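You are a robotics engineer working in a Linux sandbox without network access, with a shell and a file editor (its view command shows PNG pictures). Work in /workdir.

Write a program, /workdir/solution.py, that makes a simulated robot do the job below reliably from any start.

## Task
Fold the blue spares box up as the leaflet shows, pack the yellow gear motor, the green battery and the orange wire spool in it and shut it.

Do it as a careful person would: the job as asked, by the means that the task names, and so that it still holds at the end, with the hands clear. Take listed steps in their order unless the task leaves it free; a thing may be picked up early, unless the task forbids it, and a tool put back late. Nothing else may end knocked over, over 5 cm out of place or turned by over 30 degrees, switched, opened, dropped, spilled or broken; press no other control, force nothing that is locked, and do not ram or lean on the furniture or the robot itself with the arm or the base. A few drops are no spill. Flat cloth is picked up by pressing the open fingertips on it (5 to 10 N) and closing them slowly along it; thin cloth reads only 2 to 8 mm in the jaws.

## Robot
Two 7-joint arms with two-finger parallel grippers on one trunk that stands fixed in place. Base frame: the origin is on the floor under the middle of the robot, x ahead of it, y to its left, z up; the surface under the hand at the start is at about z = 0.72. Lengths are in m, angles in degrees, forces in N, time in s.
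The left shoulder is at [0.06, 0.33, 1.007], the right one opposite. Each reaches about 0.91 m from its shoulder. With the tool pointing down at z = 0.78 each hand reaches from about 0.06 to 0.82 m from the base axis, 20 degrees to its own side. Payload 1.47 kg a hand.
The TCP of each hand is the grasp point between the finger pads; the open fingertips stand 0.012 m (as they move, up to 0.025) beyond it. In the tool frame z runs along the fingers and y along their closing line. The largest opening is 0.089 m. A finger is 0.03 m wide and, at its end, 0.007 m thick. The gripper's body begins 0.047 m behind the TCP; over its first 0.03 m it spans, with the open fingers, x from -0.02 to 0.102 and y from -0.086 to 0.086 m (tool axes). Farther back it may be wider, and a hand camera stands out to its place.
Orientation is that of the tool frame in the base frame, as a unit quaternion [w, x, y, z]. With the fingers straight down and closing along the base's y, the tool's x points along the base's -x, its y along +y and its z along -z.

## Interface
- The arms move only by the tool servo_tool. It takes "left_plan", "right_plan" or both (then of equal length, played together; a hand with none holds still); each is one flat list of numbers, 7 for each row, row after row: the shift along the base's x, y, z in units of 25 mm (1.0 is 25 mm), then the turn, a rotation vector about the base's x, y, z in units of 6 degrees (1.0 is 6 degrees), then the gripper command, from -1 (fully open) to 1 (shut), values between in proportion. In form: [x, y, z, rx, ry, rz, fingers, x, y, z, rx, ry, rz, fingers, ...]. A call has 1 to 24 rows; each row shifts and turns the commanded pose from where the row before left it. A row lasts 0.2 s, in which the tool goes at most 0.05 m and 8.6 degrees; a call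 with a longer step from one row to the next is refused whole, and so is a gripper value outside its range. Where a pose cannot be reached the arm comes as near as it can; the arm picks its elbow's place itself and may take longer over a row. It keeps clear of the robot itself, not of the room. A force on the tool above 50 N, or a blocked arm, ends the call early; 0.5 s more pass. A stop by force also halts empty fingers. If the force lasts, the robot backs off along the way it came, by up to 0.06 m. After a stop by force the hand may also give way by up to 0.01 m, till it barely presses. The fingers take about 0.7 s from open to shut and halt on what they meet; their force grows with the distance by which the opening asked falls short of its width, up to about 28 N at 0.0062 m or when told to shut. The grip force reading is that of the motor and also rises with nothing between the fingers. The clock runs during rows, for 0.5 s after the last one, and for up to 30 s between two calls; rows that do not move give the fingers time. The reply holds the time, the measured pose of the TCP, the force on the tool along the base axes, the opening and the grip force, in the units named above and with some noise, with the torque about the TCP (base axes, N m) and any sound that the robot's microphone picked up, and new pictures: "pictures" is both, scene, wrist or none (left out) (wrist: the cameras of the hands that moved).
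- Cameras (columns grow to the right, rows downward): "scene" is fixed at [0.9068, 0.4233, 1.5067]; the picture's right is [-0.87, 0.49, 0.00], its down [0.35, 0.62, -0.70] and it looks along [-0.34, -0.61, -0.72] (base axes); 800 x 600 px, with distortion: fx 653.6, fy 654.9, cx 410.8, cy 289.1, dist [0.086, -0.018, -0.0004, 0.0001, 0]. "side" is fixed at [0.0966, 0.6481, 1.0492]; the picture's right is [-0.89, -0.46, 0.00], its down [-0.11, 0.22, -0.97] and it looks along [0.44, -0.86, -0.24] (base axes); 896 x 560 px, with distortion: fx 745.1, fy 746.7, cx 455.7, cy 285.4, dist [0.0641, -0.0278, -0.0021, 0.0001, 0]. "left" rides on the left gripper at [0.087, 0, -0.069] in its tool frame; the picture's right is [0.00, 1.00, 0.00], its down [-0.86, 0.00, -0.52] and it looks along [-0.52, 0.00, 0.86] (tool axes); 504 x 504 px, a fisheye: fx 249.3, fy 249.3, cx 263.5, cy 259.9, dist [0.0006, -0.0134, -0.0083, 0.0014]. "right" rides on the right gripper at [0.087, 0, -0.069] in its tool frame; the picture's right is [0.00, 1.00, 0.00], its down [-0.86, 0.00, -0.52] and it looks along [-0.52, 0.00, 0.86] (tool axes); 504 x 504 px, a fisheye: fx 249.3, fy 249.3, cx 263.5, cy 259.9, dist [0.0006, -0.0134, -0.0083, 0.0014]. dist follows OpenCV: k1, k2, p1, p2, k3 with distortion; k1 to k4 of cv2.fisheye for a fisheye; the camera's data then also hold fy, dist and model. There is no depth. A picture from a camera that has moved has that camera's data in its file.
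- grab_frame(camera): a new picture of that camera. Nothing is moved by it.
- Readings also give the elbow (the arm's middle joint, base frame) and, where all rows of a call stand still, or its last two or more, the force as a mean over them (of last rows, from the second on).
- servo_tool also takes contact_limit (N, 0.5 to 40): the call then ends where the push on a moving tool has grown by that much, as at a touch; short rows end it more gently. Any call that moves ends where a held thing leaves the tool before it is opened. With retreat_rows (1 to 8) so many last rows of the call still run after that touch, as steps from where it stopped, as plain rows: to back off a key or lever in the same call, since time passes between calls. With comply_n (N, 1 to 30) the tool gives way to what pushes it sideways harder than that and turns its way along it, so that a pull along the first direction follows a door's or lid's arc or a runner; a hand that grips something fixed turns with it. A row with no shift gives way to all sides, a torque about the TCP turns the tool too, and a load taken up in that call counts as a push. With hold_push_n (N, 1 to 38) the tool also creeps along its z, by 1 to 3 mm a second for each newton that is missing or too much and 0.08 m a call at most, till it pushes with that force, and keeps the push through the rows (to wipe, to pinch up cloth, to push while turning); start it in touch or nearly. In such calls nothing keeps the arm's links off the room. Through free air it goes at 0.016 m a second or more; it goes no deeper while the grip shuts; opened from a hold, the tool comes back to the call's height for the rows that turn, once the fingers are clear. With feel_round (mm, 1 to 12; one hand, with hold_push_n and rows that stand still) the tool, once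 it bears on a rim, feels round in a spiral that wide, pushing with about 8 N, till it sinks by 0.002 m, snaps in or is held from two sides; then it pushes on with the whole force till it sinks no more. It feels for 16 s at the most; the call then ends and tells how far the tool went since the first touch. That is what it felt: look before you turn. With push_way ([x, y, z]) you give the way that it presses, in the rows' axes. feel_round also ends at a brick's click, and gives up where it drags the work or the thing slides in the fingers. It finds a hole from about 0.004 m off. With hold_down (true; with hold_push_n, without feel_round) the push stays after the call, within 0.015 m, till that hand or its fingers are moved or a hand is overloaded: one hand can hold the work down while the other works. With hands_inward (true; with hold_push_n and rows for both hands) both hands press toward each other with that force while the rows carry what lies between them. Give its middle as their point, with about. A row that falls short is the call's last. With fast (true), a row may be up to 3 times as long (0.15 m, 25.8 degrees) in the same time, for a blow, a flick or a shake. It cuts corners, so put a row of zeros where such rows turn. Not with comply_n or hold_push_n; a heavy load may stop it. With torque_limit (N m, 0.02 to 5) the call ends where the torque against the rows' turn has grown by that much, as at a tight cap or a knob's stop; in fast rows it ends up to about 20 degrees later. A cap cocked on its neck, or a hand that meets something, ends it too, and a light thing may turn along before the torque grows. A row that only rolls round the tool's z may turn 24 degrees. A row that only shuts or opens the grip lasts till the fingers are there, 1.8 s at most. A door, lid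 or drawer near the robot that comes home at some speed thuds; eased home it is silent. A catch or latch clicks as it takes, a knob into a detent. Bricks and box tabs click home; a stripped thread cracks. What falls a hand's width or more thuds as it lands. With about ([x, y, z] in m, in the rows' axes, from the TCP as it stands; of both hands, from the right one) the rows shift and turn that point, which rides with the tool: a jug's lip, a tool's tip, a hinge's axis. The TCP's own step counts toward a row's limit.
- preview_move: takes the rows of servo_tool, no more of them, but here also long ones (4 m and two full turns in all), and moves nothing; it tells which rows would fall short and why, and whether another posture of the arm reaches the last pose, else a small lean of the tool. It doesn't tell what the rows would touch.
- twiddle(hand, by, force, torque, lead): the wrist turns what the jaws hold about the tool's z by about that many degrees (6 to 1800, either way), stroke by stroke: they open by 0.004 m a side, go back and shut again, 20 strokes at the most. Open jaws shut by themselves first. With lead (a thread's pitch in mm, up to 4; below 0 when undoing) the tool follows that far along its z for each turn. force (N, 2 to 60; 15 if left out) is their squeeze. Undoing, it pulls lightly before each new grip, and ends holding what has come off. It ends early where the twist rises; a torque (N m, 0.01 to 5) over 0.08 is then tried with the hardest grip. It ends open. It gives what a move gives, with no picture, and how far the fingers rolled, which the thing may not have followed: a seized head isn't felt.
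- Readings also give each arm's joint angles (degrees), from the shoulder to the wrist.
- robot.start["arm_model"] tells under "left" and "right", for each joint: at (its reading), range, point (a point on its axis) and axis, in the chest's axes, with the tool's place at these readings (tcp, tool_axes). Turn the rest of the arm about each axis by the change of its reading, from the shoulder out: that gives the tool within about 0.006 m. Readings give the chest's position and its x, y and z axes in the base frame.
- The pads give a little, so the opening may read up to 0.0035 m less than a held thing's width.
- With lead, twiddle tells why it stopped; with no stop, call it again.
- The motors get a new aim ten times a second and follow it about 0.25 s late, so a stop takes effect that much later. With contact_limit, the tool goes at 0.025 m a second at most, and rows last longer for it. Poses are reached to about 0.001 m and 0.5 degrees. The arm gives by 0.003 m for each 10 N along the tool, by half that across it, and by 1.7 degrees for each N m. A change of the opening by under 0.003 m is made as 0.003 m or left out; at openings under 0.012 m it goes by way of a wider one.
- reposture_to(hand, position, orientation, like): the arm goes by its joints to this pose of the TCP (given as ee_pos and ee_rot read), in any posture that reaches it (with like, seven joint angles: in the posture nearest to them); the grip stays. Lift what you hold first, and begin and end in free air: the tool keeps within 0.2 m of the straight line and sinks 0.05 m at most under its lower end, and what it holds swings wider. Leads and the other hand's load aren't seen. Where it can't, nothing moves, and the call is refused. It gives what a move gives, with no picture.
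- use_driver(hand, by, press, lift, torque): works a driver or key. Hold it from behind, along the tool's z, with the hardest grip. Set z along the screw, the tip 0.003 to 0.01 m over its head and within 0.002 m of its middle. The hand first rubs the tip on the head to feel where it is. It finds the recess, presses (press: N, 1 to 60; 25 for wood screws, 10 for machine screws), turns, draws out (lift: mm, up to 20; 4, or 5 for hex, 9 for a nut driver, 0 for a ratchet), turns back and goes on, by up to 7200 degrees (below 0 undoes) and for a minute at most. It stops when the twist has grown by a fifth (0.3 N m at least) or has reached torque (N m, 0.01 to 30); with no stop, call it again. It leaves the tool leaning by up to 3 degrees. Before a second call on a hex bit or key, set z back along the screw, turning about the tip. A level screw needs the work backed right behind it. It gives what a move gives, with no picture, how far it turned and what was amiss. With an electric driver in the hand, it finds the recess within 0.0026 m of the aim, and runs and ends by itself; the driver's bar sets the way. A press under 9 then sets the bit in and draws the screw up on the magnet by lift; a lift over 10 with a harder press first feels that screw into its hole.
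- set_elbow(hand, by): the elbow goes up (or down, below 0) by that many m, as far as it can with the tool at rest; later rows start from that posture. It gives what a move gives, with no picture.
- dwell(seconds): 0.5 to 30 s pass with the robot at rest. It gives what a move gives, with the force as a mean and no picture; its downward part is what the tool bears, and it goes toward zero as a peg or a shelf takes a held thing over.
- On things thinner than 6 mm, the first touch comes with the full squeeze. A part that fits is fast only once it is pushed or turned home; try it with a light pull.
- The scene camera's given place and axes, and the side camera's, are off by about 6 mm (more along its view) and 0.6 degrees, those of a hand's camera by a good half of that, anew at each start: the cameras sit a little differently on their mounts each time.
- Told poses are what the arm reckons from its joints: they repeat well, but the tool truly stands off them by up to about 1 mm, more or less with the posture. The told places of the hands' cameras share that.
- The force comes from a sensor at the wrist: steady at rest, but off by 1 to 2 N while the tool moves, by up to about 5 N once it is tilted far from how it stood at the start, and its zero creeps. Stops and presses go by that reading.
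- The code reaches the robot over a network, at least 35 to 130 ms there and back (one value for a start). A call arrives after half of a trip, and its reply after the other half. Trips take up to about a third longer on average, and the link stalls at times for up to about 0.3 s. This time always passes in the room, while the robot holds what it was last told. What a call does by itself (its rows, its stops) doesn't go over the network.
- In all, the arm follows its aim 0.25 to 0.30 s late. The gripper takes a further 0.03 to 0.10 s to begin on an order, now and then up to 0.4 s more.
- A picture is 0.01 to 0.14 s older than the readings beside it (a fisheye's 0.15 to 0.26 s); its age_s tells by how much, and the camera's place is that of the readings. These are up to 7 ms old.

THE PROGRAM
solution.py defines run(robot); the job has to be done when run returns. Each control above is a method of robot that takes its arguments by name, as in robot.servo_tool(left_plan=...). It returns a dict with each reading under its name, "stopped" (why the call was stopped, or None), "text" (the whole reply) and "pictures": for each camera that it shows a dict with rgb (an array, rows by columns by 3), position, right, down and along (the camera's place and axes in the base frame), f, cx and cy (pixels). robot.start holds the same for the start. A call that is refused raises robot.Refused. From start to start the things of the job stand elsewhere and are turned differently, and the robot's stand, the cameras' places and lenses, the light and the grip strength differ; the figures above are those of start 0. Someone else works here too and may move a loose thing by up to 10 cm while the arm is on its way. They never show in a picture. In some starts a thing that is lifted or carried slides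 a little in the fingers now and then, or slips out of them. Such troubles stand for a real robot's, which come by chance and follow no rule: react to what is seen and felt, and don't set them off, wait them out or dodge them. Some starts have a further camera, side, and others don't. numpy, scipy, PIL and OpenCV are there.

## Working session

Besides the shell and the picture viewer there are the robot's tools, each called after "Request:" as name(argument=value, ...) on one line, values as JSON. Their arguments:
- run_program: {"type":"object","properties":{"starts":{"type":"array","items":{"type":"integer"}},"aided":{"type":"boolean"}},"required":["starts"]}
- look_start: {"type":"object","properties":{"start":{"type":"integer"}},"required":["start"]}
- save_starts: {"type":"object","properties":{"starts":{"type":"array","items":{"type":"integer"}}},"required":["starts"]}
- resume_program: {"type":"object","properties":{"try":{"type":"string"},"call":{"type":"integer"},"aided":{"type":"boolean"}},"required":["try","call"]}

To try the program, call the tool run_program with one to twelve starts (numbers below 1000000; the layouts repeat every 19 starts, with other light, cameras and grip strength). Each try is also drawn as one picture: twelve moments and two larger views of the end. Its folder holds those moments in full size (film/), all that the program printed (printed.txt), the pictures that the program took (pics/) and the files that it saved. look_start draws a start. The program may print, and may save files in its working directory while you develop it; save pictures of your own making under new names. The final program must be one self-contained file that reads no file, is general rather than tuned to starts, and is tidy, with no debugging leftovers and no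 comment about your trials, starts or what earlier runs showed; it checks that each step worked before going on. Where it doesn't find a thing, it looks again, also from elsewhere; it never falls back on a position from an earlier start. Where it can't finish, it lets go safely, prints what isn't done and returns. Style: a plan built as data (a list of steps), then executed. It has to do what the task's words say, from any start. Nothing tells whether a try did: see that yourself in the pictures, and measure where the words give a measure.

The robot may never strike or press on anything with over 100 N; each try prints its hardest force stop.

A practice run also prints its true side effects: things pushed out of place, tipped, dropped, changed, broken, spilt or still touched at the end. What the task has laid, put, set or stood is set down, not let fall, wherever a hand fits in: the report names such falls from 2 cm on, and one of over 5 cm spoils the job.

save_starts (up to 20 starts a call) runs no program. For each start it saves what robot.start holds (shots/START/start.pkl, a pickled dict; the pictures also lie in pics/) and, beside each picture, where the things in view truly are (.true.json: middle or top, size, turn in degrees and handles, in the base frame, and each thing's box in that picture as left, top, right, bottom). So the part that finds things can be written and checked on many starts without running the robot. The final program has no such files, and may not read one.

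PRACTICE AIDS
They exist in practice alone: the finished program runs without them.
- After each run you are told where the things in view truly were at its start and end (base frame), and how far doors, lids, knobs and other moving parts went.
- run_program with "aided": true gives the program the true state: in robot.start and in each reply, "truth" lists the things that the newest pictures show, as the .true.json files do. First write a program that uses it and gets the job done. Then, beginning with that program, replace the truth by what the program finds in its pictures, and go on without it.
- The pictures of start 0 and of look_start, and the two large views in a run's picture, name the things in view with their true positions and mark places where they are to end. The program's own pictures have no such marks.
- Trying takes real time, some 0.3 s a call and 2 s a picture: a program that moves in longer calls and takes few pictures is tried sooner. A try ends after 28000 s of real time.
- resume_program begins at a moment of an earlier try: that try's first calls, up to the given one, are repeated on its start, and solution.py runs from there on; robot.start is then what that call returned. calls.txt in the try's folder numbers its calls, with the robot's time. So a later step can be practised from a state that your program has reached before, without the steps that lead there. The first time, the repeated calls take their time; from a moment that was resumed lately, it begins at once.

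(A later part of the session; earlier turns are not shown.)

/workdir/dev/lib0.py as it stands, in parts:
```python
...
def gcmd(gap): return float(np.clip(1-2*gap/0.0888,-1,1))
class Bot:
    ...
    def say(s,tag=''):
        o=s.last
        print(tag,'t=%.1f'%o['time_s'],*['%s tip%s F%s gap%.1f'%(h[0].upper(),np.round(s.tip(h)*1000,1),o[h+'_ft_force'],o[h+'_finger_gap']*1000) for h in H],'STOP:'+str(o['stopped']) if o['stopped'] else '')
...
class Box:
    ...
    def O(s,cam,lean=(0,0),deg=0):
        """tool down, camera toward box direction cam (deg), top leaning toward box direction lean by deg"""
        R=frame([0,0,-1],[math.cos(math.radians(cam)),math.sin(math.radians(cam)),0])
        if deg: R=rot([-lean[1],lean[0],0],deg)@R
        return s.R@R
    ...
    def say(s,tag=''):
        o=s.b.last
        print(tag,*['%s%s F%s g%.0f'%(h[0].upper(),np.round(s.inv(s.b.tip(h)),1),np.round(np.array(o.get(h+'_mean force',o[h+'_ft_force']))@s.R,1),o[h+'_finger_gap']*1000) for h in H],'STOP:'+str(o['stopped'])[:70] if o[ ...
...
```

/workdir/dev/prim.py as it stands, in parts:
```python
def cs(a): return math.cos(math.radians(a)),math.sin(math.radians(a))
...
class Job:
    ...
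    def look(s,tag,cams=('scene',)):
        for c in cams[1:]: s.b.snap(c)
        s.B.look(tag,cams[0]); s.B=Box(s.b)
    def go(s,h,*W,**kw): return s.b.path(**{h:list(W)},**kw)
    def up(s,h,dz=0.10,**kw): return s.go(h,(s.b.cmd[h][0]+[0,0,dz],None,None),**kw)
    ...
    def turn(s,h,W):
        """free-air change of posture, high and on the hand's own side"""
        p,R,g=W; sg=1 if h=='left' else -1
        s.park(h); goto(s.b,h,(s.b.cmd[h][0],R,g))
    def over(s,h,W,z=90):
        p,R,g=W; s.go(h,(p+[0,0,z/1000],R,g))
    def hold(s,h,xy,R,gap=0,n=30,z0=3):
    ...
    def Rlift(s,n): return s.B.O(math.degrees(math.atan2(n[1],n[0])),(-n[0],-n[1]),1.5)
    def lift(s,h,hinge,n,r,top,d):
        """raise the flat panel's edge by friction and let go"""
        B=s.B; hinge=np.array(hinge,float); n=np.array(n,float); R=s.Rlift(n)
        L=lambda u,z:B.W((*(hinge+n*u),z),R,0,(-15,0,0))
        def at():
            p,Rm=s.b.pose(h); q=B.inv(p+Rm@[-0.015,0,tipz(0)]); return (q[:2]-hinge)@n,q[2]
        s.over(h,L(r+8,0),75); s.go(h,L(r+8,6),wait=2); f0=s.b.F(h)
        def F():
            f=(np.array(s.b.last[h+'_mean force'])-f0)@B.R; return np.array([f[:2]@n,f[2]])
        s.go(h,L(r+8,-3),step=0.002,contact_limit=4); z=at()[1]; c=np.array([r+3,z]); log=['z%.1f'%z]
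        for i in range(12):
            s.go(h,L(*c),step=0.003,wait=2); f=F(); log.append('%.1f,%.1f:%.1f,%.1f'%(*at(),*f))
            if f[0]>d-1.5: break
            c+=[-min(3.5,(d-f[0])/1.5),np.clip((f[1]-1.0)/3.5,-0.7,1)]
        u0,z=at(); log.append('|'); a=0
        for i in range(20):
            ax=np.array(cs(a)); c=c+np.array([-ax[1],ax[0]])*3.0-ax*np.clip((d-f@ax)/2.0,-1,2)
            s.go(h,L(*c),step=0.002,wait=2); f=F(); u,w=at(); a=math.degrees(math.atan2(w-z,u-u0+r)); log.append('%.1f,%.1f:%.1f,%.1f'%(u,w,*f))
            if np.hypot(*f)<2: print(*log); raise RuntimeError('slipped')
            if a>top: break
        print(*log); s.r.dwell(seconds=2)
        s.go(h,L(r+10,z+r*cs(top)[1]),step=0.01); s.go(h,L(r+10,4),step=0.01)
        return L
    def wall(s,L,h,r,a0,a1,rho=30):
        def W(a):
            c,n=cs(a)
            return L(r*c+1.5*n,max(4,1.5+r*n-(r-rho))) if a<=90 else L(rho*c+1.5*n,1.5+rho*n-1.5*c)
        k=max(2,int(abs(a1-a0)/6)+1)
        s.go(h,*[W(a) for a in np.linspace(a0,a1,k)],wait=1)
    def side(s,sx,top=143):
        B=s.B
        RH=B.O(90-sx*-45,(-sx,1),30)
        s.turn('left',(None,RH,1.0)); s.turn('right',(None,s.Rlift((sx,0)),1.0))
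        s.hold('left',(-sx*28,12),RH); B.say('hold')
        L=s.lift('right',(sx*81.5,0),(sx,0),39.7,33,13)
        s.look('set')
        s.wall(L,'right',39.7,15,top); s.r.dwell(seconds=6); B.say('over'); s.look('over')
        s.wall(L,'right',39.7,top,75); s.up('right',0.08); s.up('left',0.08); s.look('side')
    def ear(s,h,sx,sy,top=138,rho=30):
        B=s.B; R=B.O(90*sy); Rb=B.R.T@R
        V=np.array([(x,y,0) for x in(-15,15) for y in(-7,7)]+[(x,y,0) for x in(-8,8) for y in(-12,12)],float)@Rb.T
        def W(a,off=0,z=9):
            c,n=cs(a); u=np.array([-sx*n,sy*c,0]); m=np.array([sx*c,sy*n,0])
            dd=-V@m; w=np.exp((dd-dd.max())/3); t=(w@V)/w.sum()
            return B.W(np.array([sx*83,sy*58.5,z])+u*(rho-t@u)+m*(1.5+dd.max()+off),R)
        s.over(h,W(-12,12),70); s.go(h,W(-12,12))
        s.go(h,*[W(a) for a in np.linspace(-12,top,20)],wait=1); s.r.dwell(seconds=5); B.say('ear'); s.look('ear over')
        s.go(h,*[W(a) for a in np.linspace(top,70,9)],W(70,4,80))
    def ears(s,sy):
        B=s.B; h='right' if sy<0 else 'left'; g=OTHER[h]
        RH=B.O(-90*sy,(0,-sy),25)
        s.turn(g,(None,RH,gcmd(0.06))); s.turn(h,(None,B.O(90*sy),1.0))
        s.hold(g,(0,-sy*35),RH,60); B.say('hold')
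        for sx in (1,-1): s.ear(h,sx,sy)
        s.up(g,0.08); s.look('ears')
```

Request:
run_program(starts=[11], aided=true)

```text
start 11: the program ran to its end; ended at 263 s after 131 calls; force stops 0; side effects: none; picture: runs/013_start11/film.png
truly, at the start (base frame, m): blue spares box middle [0.48, -0.029, 0.721], turned -16.0 degrees; yellow gear motor middle [0.617, -0.308, 0.735], turned 180.0 degrees; blue spares box inside top [0.481, -0.027, 0.723], turned -16.0 degrees; green battery middle [0.531, -0.306, 0.733], turned 90.0 degrees; orange wire spool middle [0.444, -0.305, 0.738], turned 90.0 degrees; blue spares box back wall middle [0.503, 0.051, 0.721], turned to -0.0 degrees (shut 90.0, open 0.0); blue spares box left back ear middle [0.404, 0.077, 0.721], turned to 0.0 degrees (shut 90.0, open 0.0); blue spares box left side middle [0.382, -0.001, 0.721], turned to 0.0 degrees (shut 90.0, open 0.0); blue spares box lid middle [0.523, 0.125, 0.721], turned to -0.0 degrees (shut 90.0, open 0.0); blue spares box front wall middle [0.458, -0.108, 0.721], turned to -0.0 degrees (shut 90.0, open 0.0); blue spares box left lid wing middle [0.435, 0.152, 0.721], turned to 0.0 degrees (shut 90.0, open 0.0); blue spares box right back ear middle [0.6, 0.022, 0.721], turned to 0.0 degrees (shut 90.0, open 0.0); blue spares box right side middle [0.579, -0.056, 0.721], turned to 0.0 degrees (shut 90.0, open 0.0); blue spares box left front ear middle [0.359, -0.082, 0.721], turned to -0.0 degrees (shut 90.0, open 0.0); blue spares box wall top middle [0.452, -0.131, 0.721], turned to -0.0 degrees (shut 90.0, open 0.0); blue spares box right lid wing middle [0.613, 0.102, 0.721], turned to 0.0 degrees (shut 90.0, open 0.0)
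truly, at the end (base frame, m): blue spares box middle [0.477, -0.026, 0.721], turned -16.0 degrees; yellow gear motor middle [0.617, -0.308, 0.735], turned 180.0 degrees; blue spares box inside top [0.477, -0.025, 0.723], turned -16.0 degrees; green battery middle [0.531, -0.306, 0.733], turned 90.0 degrees; orange wire spool middle [0.444, -0.305, 0.738], turned 90.0 degrees; blue spares box front wall middle [0.454, -0.105, 0.722], turned to 0.1 degrees (shut 90.0, open 0.0); blue spares box right front ear middle [0.52, -0.105, 0.748], turned to 77.6 degrees (shut 90.0, open 0.0); blue spares box wall top middle [0.448, -0.128, 0.722], turned to -0.0 degrees (shut 90.0, open 0.0); blue spares box inner wall middle [0.441, -0.151, 0.722], turned to -0.0 degrees (shut 90.0, open 0.0); blue spares box left back ear middle [0.402, 0.08, 0.725], turned to -0.7 degrees (shut 90.0, open 0.0); blue spares box right side middle [0.561, -0.05, 0.741], turned to 74.0 degrees (shut 90.0, open 0.0); blue spares box left front ear middle [0.356, -0.079, 0.725], turned to -0.2 degrees (shut 90.0, open 0.0); blue spares box left side middle [0.379, 0.002, 0.725], turned to 10.5 degrees (shut 90.0, open 0.0); blue spares box back wall middle [0.499, 0.053, 0.722], turned to 0.1 degrees (shut 90.0, open 0.0); blue spares box left lid wing middle [0.433, 0.154, 0.722], turned to 0.0 degrees (shut 90.0, open 0.0); blue spares box right back ear middle [0.557, 0.016, 0.747], turned to 78.7 degrees (shut 90.0, open 0.0)
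truly, parts that move: blue spares box back wall turns from 90 (shut) to 0 (open) degrees: -0 at the start, -0 to 0.3 on the way, 0.1 at the end; blue spares box left back ear turns from 90 (shut) to 0 (open) degrees: 0 at the start, -0.7 to 0.2 on the way, -0.7 at the end; blue spares box left side turns from 90 (shut) to 0 (open) degrees: 0 at the start, 0 to 32.2 on the way, 10.5 at the end; blue spares box lid turns from 90 (shut) to 0 (open) degrees: -0 at the start, -0.3 to -0 on the way, -0.1 at the end; blue spares box front wall turns from 90 (shut) to 0 (open) degrees: -0 at the start, -0 to 0.1 on the way, 0.1 at the end; blue spares box left lid wing turns from 90 (shut) to 0 (open) degrees: 0 at the start, 0 to 0 on the way, 0 at the end; blue spares box right back ear turns from 90 (shut) to 0 (open) degrees: 0 at the start, -0.3 to 135.7 on the way, 78.7 at the end; blue spares box right side turns from 90 (shut) to 0 (open) degrees: 0 at the start, 0 to 134.2 on the way, 74 at the end
hold L[-28.4  12.6   9.7] F[-0.2  0.5 28.8] g0 R[  -0.4 -190.   178.5] F[ 0.  -0.1 -0.2] g89 
z-0.2 42.9,0.0:-0.1,0.1 41.3,-0.2:3.3,0.2 41.1,1.1:7.3,-0.0 40.9,1.7:10.9,0.0 40.7,2.0:12.1,-0.2 | 39.8,4.2:11.7,-0.9 39.2,7.0:12.4,-0.7 38.2,10.0:12.6,-1.1 37.3,13.3:11.9,-0.5 35.8,16.5:12.6,1.0 34.4,19.8:11.8,2.0 32.6,22.6:11.3,2.5
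set ANG {'right side': 14.9} [-2. -1.  1.] -16.0 0
over L[-30.1  12.2   9.9] F[-3.  -0.  30.6] g0 R[75.1  0.3 24. ] F[ 1.9 -0.8  3.2] g0 
over ANG {'right side': 134.2} [0. 0. 1.] -16.0 0
side ANG {'right side': 78.7} [0. 0. 1.] -16.0 0
hold L[28.7 11.7  9.4] F[ 1.  -0.8 28.5] g0 R[  -0.9 -190.1  166.3] F[-0.1  0.  -0.2] g0 
z-0.3 42.3,-0.4:0.2,1.0 40.3,-0.0:2.4,2.5 40.2,-0.1:5.8,1.8 40.2,-0.1:11.4,3.4 40.0,-0.4:12.8,4.6 | 39.8,0.8:11.2,-0.2 38.9,3.5:12.2,-0.6 38.3,6.3:10.8,-1.1 37.2,8.5:12.4,-1.1 36.2,11.6:12.6,-0.6 34.7,14.4:13.8,0.6 33.1,18.3:12.9,2.0 31.5,21.1:14.3,3.6
set ANG {'left side': 12.8, 'right side': 78.6} [4. 0. 1.] -16.0 0
over L[31.9 11.8  9.5] F[ 3.7 -0.3 29.7] g0 R[-73.5  -0.4  20.5] F[-0.   0.1  0. ] g0 
over ANG {'left side': 12.9, 'right side': 78.6} [0. 0. 1.] -16.0 0
side ANG {'left side': 12.9, 'right side': 78.6} [-7.  2.  2.] -16.0 0
hold L[-0.1 35.4  8.2] F[-2.6  0.5 29.7] g64 R[  -0.5 -190.   165.5] F[-0.2 -0.2 -0.3] g0 
ear L[-0.1 35.4  8.2] F[-3.   0.7 30.1] g64 R[ 50.9 -49.3   8.8] F[-0.4 -0.3  0.4] g0 
ear over ANG {'left side': 12.9, 'right side': 78.1, 'right front ear': 135.3} [0. 0. 1.] -16.0 0
ear L[ 0.3 35.3  8.2] F[-2.5  0.4 29.5] g64 R[-52.  -49.    9.7] F[ 0.2 -0.1 -0.3] g0 
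ear over ANG {'left side': 10.6, 'right side': 74.4, 'right front ear': 78.7} [1. 0. 1.] -16.0 0
ears ANG {'left side': 10.6, 'right side': 74.4, 'right front ear': 78.7} [-1. -0.  1.] -16.0 0
hold L[ -0.1 189.8 169.4] F[-0.   0.   0.2] g60 R[ -0.5 -34.1   8.1] F[-1.4 -0.4 29.1] g64 
ear L[51.9 49.1  8.7] F[-0.6  0.7  0.6] g0 R[ -0.4 -34.1   8.1] F[-1.8  0.1 29.5] g64 
ear over ANG {'left side': 10.6, 'right back ear': 135.1, 'right side': 79.2, 'right front ear': 77.9} [1. 0. 1.] -16.0 0
ear L[-52.5  48.3   8.2] F[ 0.1 -0.2  0.1] g0 R[ -1.4 -34.3   8.1] F[-2.1 -0.4 29.6] g64 
ear over ANG {'left back ear': -0.7, 'left side': 10.5, 'right back ear': 78.7, 'right side': 74.0, 'right front ear': 77.9} [0. 0. 1.] -16.0 0
ears ANG {'left back ear': -0.7, 'left side': 10.5, 'right back ear': 78.7, 'right side': 74.0, 'right front ear': 77.6} [0. 0. 1.] -16.0 0
```

```bash
cd /workdir
python3 - <<'E'
s=open('/workdir/dev/prim.py').read()
a=s.index("        return L\n"); b=s.index("    def wall")
s=s[:a]+'''        s.go(h,L(r-25,4),step=0.002,contact_limit=2.5); e=at()[0]; print('regrip',round(e-r*cs(top*0.42)[0],1))
        e-=r*cs(top*0.42)[0]+0.5
        return lambda u,z:L(u+e*use,z)
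'''+s[b:]
s=s.replace("def lift(s,h,hinge,n,r,top,d):","def lift(s,h,hinge,n,r,top,d,use=1):")
s=s.replace("return L(r*c+1.5*n,max(4,1.5+r*n-(r-rho)))","return L(r*c+1.5*n-3*c,max(4,1.5+r*n-(r-rho)))")
s=s.replace("s.look('set')\n","pass\n").replace("s.wall(L,'right',39.7,15,top)","s.wall(L,'right',39.7,12,top)").replace("39.7,33,13)","39.7,36,13)")
s=s.replace("s.turn(g,(None,RH,gcmd(0.06)))","s.turn(g,(None,RH,1.0))").replace("s.hold(g,(0,-sy*35),RH,60)","s.hold(g,(0,-sy*32),RH)").replace("; B.say('ear'); s.look('ear over')","")
s+='''    def front(s):
        B=s.B; RH=B.O(90,(0,1),30)
        s.turn('left',(None,RH,1.0)); s.turn('right',(None,s.Rlift((0,-1)),1.0))
        s.hold('left',(0,35),RH); B.say('hold')
        L=s.lift('right',(0,-61.5),(0,-1),85.7,22,9,0); s.look('set')
        s.wall(L,'right',85.7,8,88,rho=66); s.r.dwell(seconds=4); B.say('up'); s.look('up')
        s.wall(L,'right',85.7,88,45,rho=66); s.go('right',L(85,70)); s.look('rel')
    def roll(s):
        B=s.B; R=B.O(0); G=36; h='right'
        W=lambda u,z,g=G:B.W((0,-61.5-u-g/2,z),R,g)
        s.turn(h,(None,R,gcmd(G/1000)))
        s.over(h,W(82,70),50); s.go(h,W(82,70)); s.go(h,W(50,74),W(8.5,77),step=0.008)
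        for a in (20,40,60,75,90):
            c,n=cs(a); s.go(h,W(8.5*c-29*n,45+32*c),step=0.004,wait=2); B.say(f'r{a}')
            if a in(40,90): s.look('')
        for z in (38,30,22,18):
            s.go(h,W(-29,z),step=0.003,wait=2); B.say(f'z{z}')
        s.look('down',('scene','side'))
        for g in (30,24,18,14,10,6):
            s.go(h,W(2-g,17,g),step=0.003,wait=3); B.say(f'g{g}')
            if g in(18,6): s.look('')
        s.go(h,W(-17,17,25),wait=3); s.up(h,0.1); s.up('left',0.1); s.look('done',('scene','side','right'))
'''
open('/workdir/dev/prim.py','w').write(s)
E
cat > dev/e5.py <<'E'
def run(robot):
    J=Job(robot)
    J.side(1); J.side(-1); J.ears(-1); J.ears(1); J.front(); J.roll()
E
cat dev/lib0.py dev/prim.py dev/e5.py > solution.py
```

```text
(no output)
```

Request:
run_program(starts=[11], aided=true)

```text
start 11: the program ran to its end; ended at 380 s after 205 calls; force stops 0; side effects: none; picture: runs/014_start11/film.png
truly, at the start (base frame, m): blue spares box middle [0.48, -0.029, 0.721], turned -16.0 degrees; yellow gear motor middle [0.617, -0.308, 0.735], turned 180.0 degrees; blue spares box inside top [0.481, -0.027, 0.723], turned -16.0 degrees; green battery middle [0.531, -0.306, 0.733], turned 90.0 degrees; orange wire spool middle [0.444, -0.305, 0.738], turned 90.0 degrees; blue spares box back wall middle [0.503, 0.051, 0.721], turned to -0.0 degrees (shut 90.0, open 0.0); blue spares box left back ear middle [0.404, 0.077, 0.721], turned to 0.0 degrees (shut 90.0, open 0.0); blue spares box left side middle [0.382, -0.001, 0.721], turned to 0.0 degrees (shut 90.0, open 0.0); blue spares box lid middle [0.523, 0.125, 0.721], turned to -0.0 degrees (shut 90.0, open 0.0); blue spares box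 front wall middle [0.458, -0.108, 0.721], turned to -0.0 degrees (shut 90.0, open 0.0); blue spares box left lid wing middle [0.435, 0.152, 0.721], turned to 0.0 degrees (shut 90.0, open 0.0); blue spares box right back ear middle [0.6, 0.022, 0.721], turned to 0.0 degrees (shut 90.0, open 0.0); blue spares box right side middle [0.579, -0.056, 0.721], turned to 0.0 degrees (shut 90.0, open 0.0); blue spares box left front ear middle [0.359, -0.082, 0.721], turned to -0.0 degrees (shut 90.0, open 0.0); blue spares box wall top middle [0.452, -0.131, 0.721], turned to -0.0 degrees (shut 90.0, open 0.0); blue spares box right lid wing middle [0.613, 0.102, 0.721], turned to 0.0 degrees (shut 90.0, open 0.0)
truly, at the end (base frame, m): blue spares box middle [0.476, -0.025, 0.721], turned -16.0 degrees; yellow gear motor middle [0.617, -0.308, 0.735], turned 180.0 degrees; blue spares box inside top [0.477, -0.023, 0.723], turned -16.0 degrees; green battery middle [0.531, -0.306, 0.733], turned 90.0 degrees; orange wire spool middle [0.444, -0.305, 0.738], turned 90.0 degrees; blue spares box left back ear middle [0.433, 0.052, 0.746], turned to 80.9 degrees (shut 90.0, open 0.0); blue spares box right back ear middle [0.554, 0.017, 0.746], turned to 79.4 degrees (shut 90.0, open 0.0); blue spares box back wall middle [0.499, 0.054, 0.722], turned to 0.2 degrees (shut 90.0, open 0.0); blue spares box left side middle [0.394, -0.001, 0.742], turned to 79.1 degrees (shut 90.0, open 0.0); blue spares box right front ear middle [0.517, -0.103, 0.747], turned to 78.2 degrees (shut 90.0, open 0.0); blue spares box left front ear middle [0.401, -0.068, 0.746], turned to 80.0 degrees (shut 90.0, open 0.0); blue spares box right side middle [0.559, -0.049, 0.742], turned to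 78.0 degrees (shut 90.0, open 0.0); blue spares box front wall middle [0.453, -0.104, 0.722], turned to 0.3 degrees (shut 90.0, open 0.0); blue spares box wall top middle [0.447, -0.127, 0.722], turned to -0.1 degrees (shut 90.0, open 0.0); blue spares box inner wall middle [0.44, -0.15, 0.722], turned to -0.1 degrees (shut 90.0, open 0.0); blue spares box lid middle [0.52, 0.128, 0.722], turned to -0.2 degrees (shut 90.0, open 0.0)
truly, parts that move: blue spares box back wall turns from 90 (shut) to 0 (open) degrees: -0 at the start, -0 to 0.3 on the way, 0.2 at the end; blue spares box left back ear turns from 90 (shut) to 0 (open) degrees: 0 at the start, -6.3 to 138.2 on the way, 80.9 at the end; blue spares box left side turns from 90 (shut) to 0 (open) degrees: 0 at the start, 0 to 137.4 on the way, 79.1 at the end; blue spares box lid turns from 90 (shut) to 0 (open) degrees: -0 at the start, -0.3 to -0 on the way, -0.2 at the end; blue spares box front wall turns from 90 (shut) to 0 (open) degrees: -0 at the start, -0 to 11.7 on the way, 0.3 at the end; blue spares box left lid wing turns from 90 (shut) to 0 (open) degrees: 0 at the start, 0 to 0 on the way, -0 at the end; blue spares box right back ear turns from 90 (shut) to 0 (open) degrees: 0 at the start, -2.5 to 137.3 on the way, 79.4 at the end; blue spares box right side turns from 90 (shut) to 0 (open) degrees: 0 at the start, 0 to 135.6 on the way, 78 at the end
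 front ear': 80.0, 'right front ear': 78.2} [0. 0. 1.] -16.0 0
rel ANG {'left back ear': 80.9, 'left side': 79.2, 'right back ear': 79.5, 'right side': 78.0, 'left front ear': 80.0, 'right front ear': 78.2} [0. 0. 1.] -16.0 0
r20 L[-0.2 34.1  9.6] F[-0.5  0.9 29.4] g0 R[  0.8 -77.9  74.7] F[ 0.3 -0.1 -0.4] g36 
r40 L[-0.2 34.1  9.6] F[-0.4  0.9 29.3] g0 R[  0.2 -67.3  68.8] F[ 0.2 -0.1 -0.4] g36 
 ANG {'left back ear': 80.9, 'left side': 79.1, 'right back ear': 79.4, 'right side': 78.0, 'left front ear': 80.0, 'right front ear': 78.2} [0. 0. 1.] -16.0 0
r60 L[-0.2 34.1  9.6] F[-0.4  0.9 29.3] g0 R[  0.5 -59.   60.9] F[ 0.1 -0.2 -0.4] g36 
r75 L[-0.2 34.1  9.6] F[-0.4  0.8 29.3] g0 R[  0.3 -53.5  52.7] F[ 0.2 -0.1 -0.3] g36 
r90 L[-0.2 34.1  9.6] F[-0.4  0.8 29.3] g0 R[  0.4 -50.6  44.4] F[ 0.3  0.  -0.4] g36 
 ANG {'left back ear': 80.9, 'left side': 79.1, 'right back ear': 79.4, 'right side': 78.0, 'left front ear': 80.0, 'right front ear': 78.2} [0. 0. 1.] -16.0 0
z38 L[-0.1 34.   9.6] F[-0.4  0.9 29.3] g0 R[  0.5 -50.6  37.5] F[ 0.  -0.1 -0.4] g36 
z30 L[-0.1 34.   9.6] F[-0.4  0.8 29.3] g0 R[  0.5 -50.5  29.6] F[-0.  -0.2 -0.2] g36 
z22 L[-0.1 34.   9.6] F[-0.4  0.8 29.3] g0 R[  0.9 -50.7  21.6] F[ 0.1 -0.2 -0.2] g36 
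z18 L[-0.1 34.   9.6] F[-0.3  0.8 29.3] g0 R[  0.6 -50.7  17.8] F[ 0.1  0.1 -0.3] g36 
down ANG {'left back ear': 80.9, 'left side': 79.1, 'right back ear': 79.4, 'right side': 78.0, 'left front ear': 80.0, 'right front ear': 78.2} [0. 0. 1.] -16.0 0
g30 L[-0.1 34.   9.6] F[-0.3  0.8 29.3] g0 R[  1.  -48.5  16.6] F[ 0.2 -0.1 -0.5] g30 
g24 L[-0.1 34.   9.6] F[-0.3  0.8 29.2] g0 R[  0.6 -51.1  16.9] F[ 0.   0.  -0.4] g24 
g18 L[-0.1 34.   9.6] F[-0.3  0.8 29.3] g0 R[  0.6 -54.6  16.3] F[ 0.  -0.1 -0.5] g18 
 ANG {'left back ear': 80.9, 'left side': 79.1, 'right back ear': 79.4, 'right side': 78.0, 'left front ear': 80.0, 'right front ear': 78.2} [0. 0. 1.] -16.0 0
g14 L[-0.1 34.   9.6] F[-0.2  0.7 29.3] g0 R[  0.7 -56.4  16.3] F[ 0.1 -0.1 -0.4] g14 
g10 L[-0.1 34.   9.6] F[-0.2  0.7 29.2] g0 R[  0.6 -58.6  16. ] F[ 0.1 -0.1 -0.3] g10 
g6 L[-0.1 34.   9.6] F[-0.2  0.7 29.2] g0 R[  0.8 -59.9  16.5] F[-0.1 -0.  -0.4] g7 
 ANG {'left back ear': 80.9, 'left side': 79.1, 'right back ear': 79.4, 'right side': 78.0, 'left front ear': 80.0, 'right front ear': 78.2} [0. 0. 1.] -16.0 0
done ANG {'left back ear': 80.9, 'left side': 79.1, 'right back ear': 79.4, 'right side': 78.0, 'left front ear': 80.0, 'right front ear': 78.2} [-1. -0.  1.] -16.0 0
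```

```bash
cd /workdir && cat dev/lib0.py
```

```text
import numpy as np, cv2, math
from scipy.spatial.transform import Rotation as Rot
H=('left','right')
def quat2R(q): return Rot.from_quat([q[1],q[2],q[3],q[0]]).as_matrix()
def R2quat(R):
    q=Rot.from_matrix(R).as_quat(); return [float(q[3]),float(q[0]),float(q[1]),float(q[2])]
def rot(axis,deg):
    a=np.asarray(axis,float); return Rot.from_rotvec(a/np.linalg.norm(a)*np.radians(deg)).as_matrix()
def frame(z,x):
    z=np.asarray(z,float); z=z/np.linalg.norm(z); x=np.asarray(x,float); x=x-z*(x@z); x/=np.linalg.norm(x)
    return np.stack([x,np.cross(z,x),z],1)
def tipz(gap):
    s=np.clip((gap/2+0.026-0.035)/0.055,-1,1); return 0.055*math.sqrt(1-s*s)-0.030
def gcmd(gap): return float(np.clip(1-2*gap/0.0888,-1,1))
class Bot:
    def __init__(s,robot):
        s.r=robot; s.truth={}; s.take(robot.start); s.cmd={h:s.pose(h) for h in H}; s.g={h:(1.0 if s.last[h+'_finger_gap']<0.004 else gcmd(s.last[h+'_finger_gap'])) for h in H}
    def take(s,o):
        s.last=o
        t=o.get('truth')
        if t:
            for x in (t['things'] if isinstance(t,dict) else t): s.truth[x['name'].replace('blue spares box ','')]=x
        return o
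    def pose(s,h): return np.array(s.last[h+'_ee_pos']),quat2R(s.last[h+'_ee_rot'])
    def tip(s,h):
        p,R=s.pose(h); return p+R[:,2]*tipz(s.last[h+'_finger_gap'])
    def F(s,h): return np.array(s.last[h+'_ft_force'])
    def path(s,step=0.03,turn=7.0,wait=0,**kw):
        """kw: left=[(p,R,g)...], right=[...] waypoints of the TCP; other keywords go to servo_tool"""
        W={h:kw.pop(h) for h in H if h in kw}; n=max(len(w) for w in W.values())
        rows={h:[] for h in W}; poses={h:[] for h in W}; cur={h:s.cmd[h] for h in W}; g=dict(s.g)
        for i in range(n):
            seg={}; m=1
            for h,w in W.items():
                p,R,gg=w[min(i,len(w)-1)]; p=cur[h][0] if p is None else np.asarray(p,float); R=cur[h][1] if R is None else R
                if gg is not None: g[h]=gg
                d=p-cur[h][0]; rv=Rot.from_matrix(R@cur[h][1].T).as_rotvec(); seg[h]=(d,rv,p,R)
                m=max(m,math.ceil(np.linalg.norm(d)/step-1e-6),math.ceil(np.degrees(np.linalg.norm(rv))/turn-1e-6))
            for h,(d,rv,p,R) in seg.items():
                for k in range(m):
                    rows[h].append([*(d/m/0.025),*(np.degrees(rv)/m/6),g[h]])
                    poses[h].append((cur[h][0]+d*(k+1)/m,Rot.from_rotvec(rv*(k+1)/m).as_matrix()@cur[h][1]))
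                cur[h]=(p,R)
        for h in W:
            rows[h]+=[[0]*6+[g[h]]]*wait; poses[h]+=[cur[h]]*wait
        N=len(next(iter(rows.values())))
        for a in range(0,N,24):
            k=dict(kw)
            if a+24<N: k.pop('pictures',None)
            o=s.take(s.r.servo_tool(**{h+'_plan':[float(v) for r in rows[h][a:a+24] for v in r] for h in W},**k))
            for h in W:
                j=min(a+24,N)-1; s.g[h]=rows[h][j][6]
                s.cmd[h]=s.pose(h) if (o['stopped'] or 'hold_push_n' in kw or 'comply_n' in kw) else poses[h][j]
            if o['stopped']: break
        return o
    def say(s,tag=''):
        o=s.last
        print(tag,'t=%.1f'%o['time_s'],*['%s tip%s F%s gap%.1f'%(h[0].upper(),np.round(s.tip(h)*1000,1),o[h+'_ft_force'],o[h+'_finger_gap']*1000) for h in H],'STOP:'+str(o['stopped']) if o['stopped'] else '')
    def snap(s,cam='scene'):
        return s.take({**s.last,**s.r.grab_frame(camera=cam)})
    def ang(s): return {k:v['now'] for k,v in s.truth.items() if 'now' in v and abs(v['now'])>0.5}
np.set_printoptions(suppress=True,linewidth=200)
class Box:
    def __init__(s,b,pose=None):
        s.b=b
        if pose is None:
            t=b.truth['blue spares box']; pose=(*t['centre'][:2],t['yaw'])
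        s.c=np.array([pose[0],pose[1],0.7202]); s.R=rot([0,0,1],pose[2])
    def P(s,*p): return s.c+s.R@(np.array(p,float)/1000)
    def inv(s,P): return (np.asarray(P)-s.c)@s.R*1000
    def O(s,cam,lean=(0,0),deg=0):
        """tool down, camera toward box direction cam (deg), top leaning toward box direction lean by deg"""
        R=frame([0,0,-1],[math.cos(math.radians(cam)),math.sin(math.radians(cam)),0])
        if deg: R=rot([-lean[1],lean[0],0],deg)@R
        return s.R@R
    def W(s,tip,R,gap=0.0,off=(0,0,0)):
        """waypoint putting the tool point (tip centre + off, mm) at the box point tip"""
        g=gap/1000
        return (s.P(*tip)-R@(np.array(off,float)/1000+[0,0,tipz(g)]),R,gcmd(g))
    def say(s,tag=''):
        o=s.b.last
        print(tag,*['%s%s F%s g%.0f'%(h[0].upper(),np.round(s.inv(s.b.tip(h)),1),np.round(np.array(o.get(h+'_mean force',o[h+'_ft_force']))@s.R,1),o[h+'_finger_gap']*1000) for h in H],'STOP:'+str(o['stopped'])[:70] if o['stopped'] else '',*[l for l in o['text'].split('\n') if 'sound' in l or 'heard' in l or 'short' in l])
    def look(s,tag='',cam='scene'):
        s.b.snap(cam); t=s.b.truth['blue spares box']
        print(tag,'ANG',s.b.ang(),np.round(s.inv(t['centre'])),t['yaw'],t['tilt'])
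SH={'left':np.array([.06,.33]),'right':np.array([.06,-.33])}
def split(R):
    z=R[:,2]; ax=np.cross([0,0,-1],z); n=np.linalg.norm(ax)
    tv=ax/n*math.atan2(n,-z[2]) if n>1e-9 else np.zeros(3)
    x=Rot.from_rotvec(-tv).apply(R[:,0]); return tv,math.degrees(math.atan2(x[1],x[0]))
def join(tv,az): return Rot.from_rotvec(tv).as_matrix()@frame([0,0,-1],[math.cos(math.radians(az)),math.sin(math.radians(az)),0])
def wrap(a): return (a+180)%360-180
def fly(b,**kw):
    W={}
    for h in H:
        if h not in kw: continue
        p1,R1,g=kw.pop(h); p0,R0=b.cmd[h]; t0,a0=split(R0); t1,a1=split(R1)
        pa=lambda p:math.degrees(math.atan2(p[1]-SH[h][1],p[0]-SH[h][0]))
        j7=b.last[h+'_joint angles'][6]*(1 if h=='left' else -1); r0=wrap(a0-pa(p0))
        if abs(r0)>120 and r0*j7<0: r0+=360*np.sign(j7)
        a1=a0+wrap(a1-pa(p1))-r0+pa(p1)-pa(p0)
        W[h]=(p0,p1,t0,t1,a0,a1,g)
    n=max(1,*[max(math.ceil(np.linalg.norm(w[1]-w[0])/0.035),math.ceil((abs(w[5]-w[4])+np.degrees(np.linalg.norm(w[3]-w[2])))/8)) for w in W.values()])
    return b.path(step=0.05,turn=8.5,**{h:[(p0+(p1-p0)*k/n,join(t0+(t1-t0)*k/n,a0+(a1-a0)*k/n),g) for k in range(1,n+1)] for h,(p0,p1,t0,t1,a0,a1,g) in W.items()},**kw)
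class Arm:
    def __init__(s,start,h):
        m=start['arm_model'][h]; s.h=h; s.q0=np.array(m['at']); s.lim=np.array(m['range'])
        A=np.array(start['chest axes']).T; c=np.array(start['chest position'])
        s.pts=np.array(m['point'])@A.T+c; s.ax=np.array(m['axis'])@A.T; s.ax/=np.linalg.norm(s.ax,axis=1)[:,None]
        s.p0=A@m['tcp']+c; s.R0=A@Rot.from_matrix(np.array(m['tool_axes']).T).as_matrix()
    def fk(s,q):
        R=np.eye(3); t=np.zeros(3); P=[]; A=[]
        for c,Q,a in zip(s.pts,Rot.from_rotvec(s.ax*np.radians(q-s.q0)[:,None]).as_matrix(),s.ax):
            P.append(R@c+t); A.append(R@a); t=t+R@(c-Q@c); R=R@Q
        return R@s.p0+t,R@s.R0,np.array(P),np.array(A)
    def seed(s,p,R):
        pa=math.degrees(math.atan2(p[1]-SH[s.h][1],p[0]-SH[s.h][0]))
        return np.array([pa*np.sign(s.ax[0][2]),20 if s.h=='left' else 20,0,100,0,60,-np.sign(s.ax[0][2])*wrap(split(R)[1]-pa)],float)
    def ik(s,p,R,q=None,pull=0.3):
        q=s.seed(p,R) if q is None else np.array(q,float)
        for it in range(80):
            pp,RR,P,A=s.fk(q); e=np.r_[p-pp,0.3*Rot.from_matrix(R@RR.T).as_rotvec()]
            J=np.r_[np.cross(A,pp-P).T,0.3*A.T]; Ji=J.T@np.linalg.inv(J@J.T+2e-4*np.eye(6))
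            g=np.zeros(7); g[2]=-math.radians(q[2])*pull*(it<60)
            d=np.degrees(Ji@e+(np.eye(7)-Ji@J)@g); d*=min(1,20/(abs(d).max()+1e-9))
            q=np.clip(q+d,s.lim[:,0]+3,s.lim[:,1]-3)
            if abs(d).max()<0.02: break
        return q,np.linalg.norm(e)
def goto(b,h,W):
    if not hasattr(b,'arm'): b.arm={k:Arm(b.r.start if 'arm_model' in b.r.start else MODEL,k) for k in H}
    p,R,g=W; q,e=b.arm[h].ik(p,R)
    if e>0.002: print('IK err',h,e,np.round(q))
    o=b.take(b.r.reposture_to(hand=h,position=[float(v) for v in p],orientation=R2quat(R),like=[float(v) for v in q])); b.cmd[h]=(p,R)
    if o['stopped'] or np.abs(q-o[h+'_joint angles']).max()>15: print('goto',h,o['stopped'],np.round(q),o[h+'_joint angles'])
    return o
MODEL={'arm_model': {'left': {'at': [5.89, 13.49, 17.26, 102.58, -4.4, 64.55, -155.39], 'range': [[-175.0, 175.0], [-116.0, 118.0], [-175.0, 175.0], [-3.0, 181.0], [-175.0, 175.0], [-95.0, 178.0], [-175.0, 175.0]], 'point': [[0.06, 0.33, 0.0], [0.06, 0.33, 0.0], [0.128, 0.323, 0.2849], [0.1749, 0.3025, 0.2732], [0.4888, 0.1653, 0.196], [0.4888, 0.1653, 0.196], [0.5579, 0.1337, 0.099]], 'axis': [[0.0, 0.0, -1.0], [0.1027, 0.9947, 0.0], [-0.2321, 0.024, -0.9724], [0.385, 0.9203, -0.0692], [-0.8212, 0.3759, 0.4293], [0.4162, 0.9093, 0.0], [-0.0004, 0.0001, 1.0]], 'slides': [False, False, False, False, False, False, False], 'tcp': [0.558, 0.1337, -0.0508], 'tool_axes': [[-1.0, -0.0003, -0.0004], [-0.0003, 1.0, -0.0001], [0.0004, -0.0001, -1.0]]}, 'right': {'at': [-59.78, -37.49, 46.32, 130.43, 26.65, 78.76, 154.35], 'range': [[-175.0, 175.0], [-116.0, 118.0], [-175.0, 175.0], [-3.0, 181.0], [-175.0, 175.0], [-95.0, 178.0], [-175.0, 175.0]], 'point': [[0.06, -0.33, 0.0], [0.06, -0.33, 0.0], [-0.0298, -0.1759, 0.2325], [0.0175, -0.1817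, 0.2546], [0.3476, -0.3015, 0.2558], [0.3476, -0.3015, 0.2558], [0.4162, -0.3344, 0.1589]], 'axis': [[0.0, 0.0, 1.0], [0.8641, 0.5033, 0.0], [-0.3063, 0.5259, 0.7935], [0.3079, 0.8435, -0.4401], [0.8843, -0.4244, -0.1946], [0.4326, 0.9016, -0.0002], [0.0003, -0.0004, -1.0]], 'slides': [False, False, False, False, False, False, False], 'tcp': [0.4162, -0.3345, 0.0091], 'tool_axes': [[-1.0, -0.0002, -0.0003], [-0.0002, 1.0, -0.0004], [0.0003, -0.0004, -1.0]]}}, 'chest axes': [[1.0, 0.0004, 0.0], [-0.0004, 1.0, 0.0], [0.0, 0.0, 1.0]], 'chest position': [-0.0001, 0.0, 1.0071]}
```

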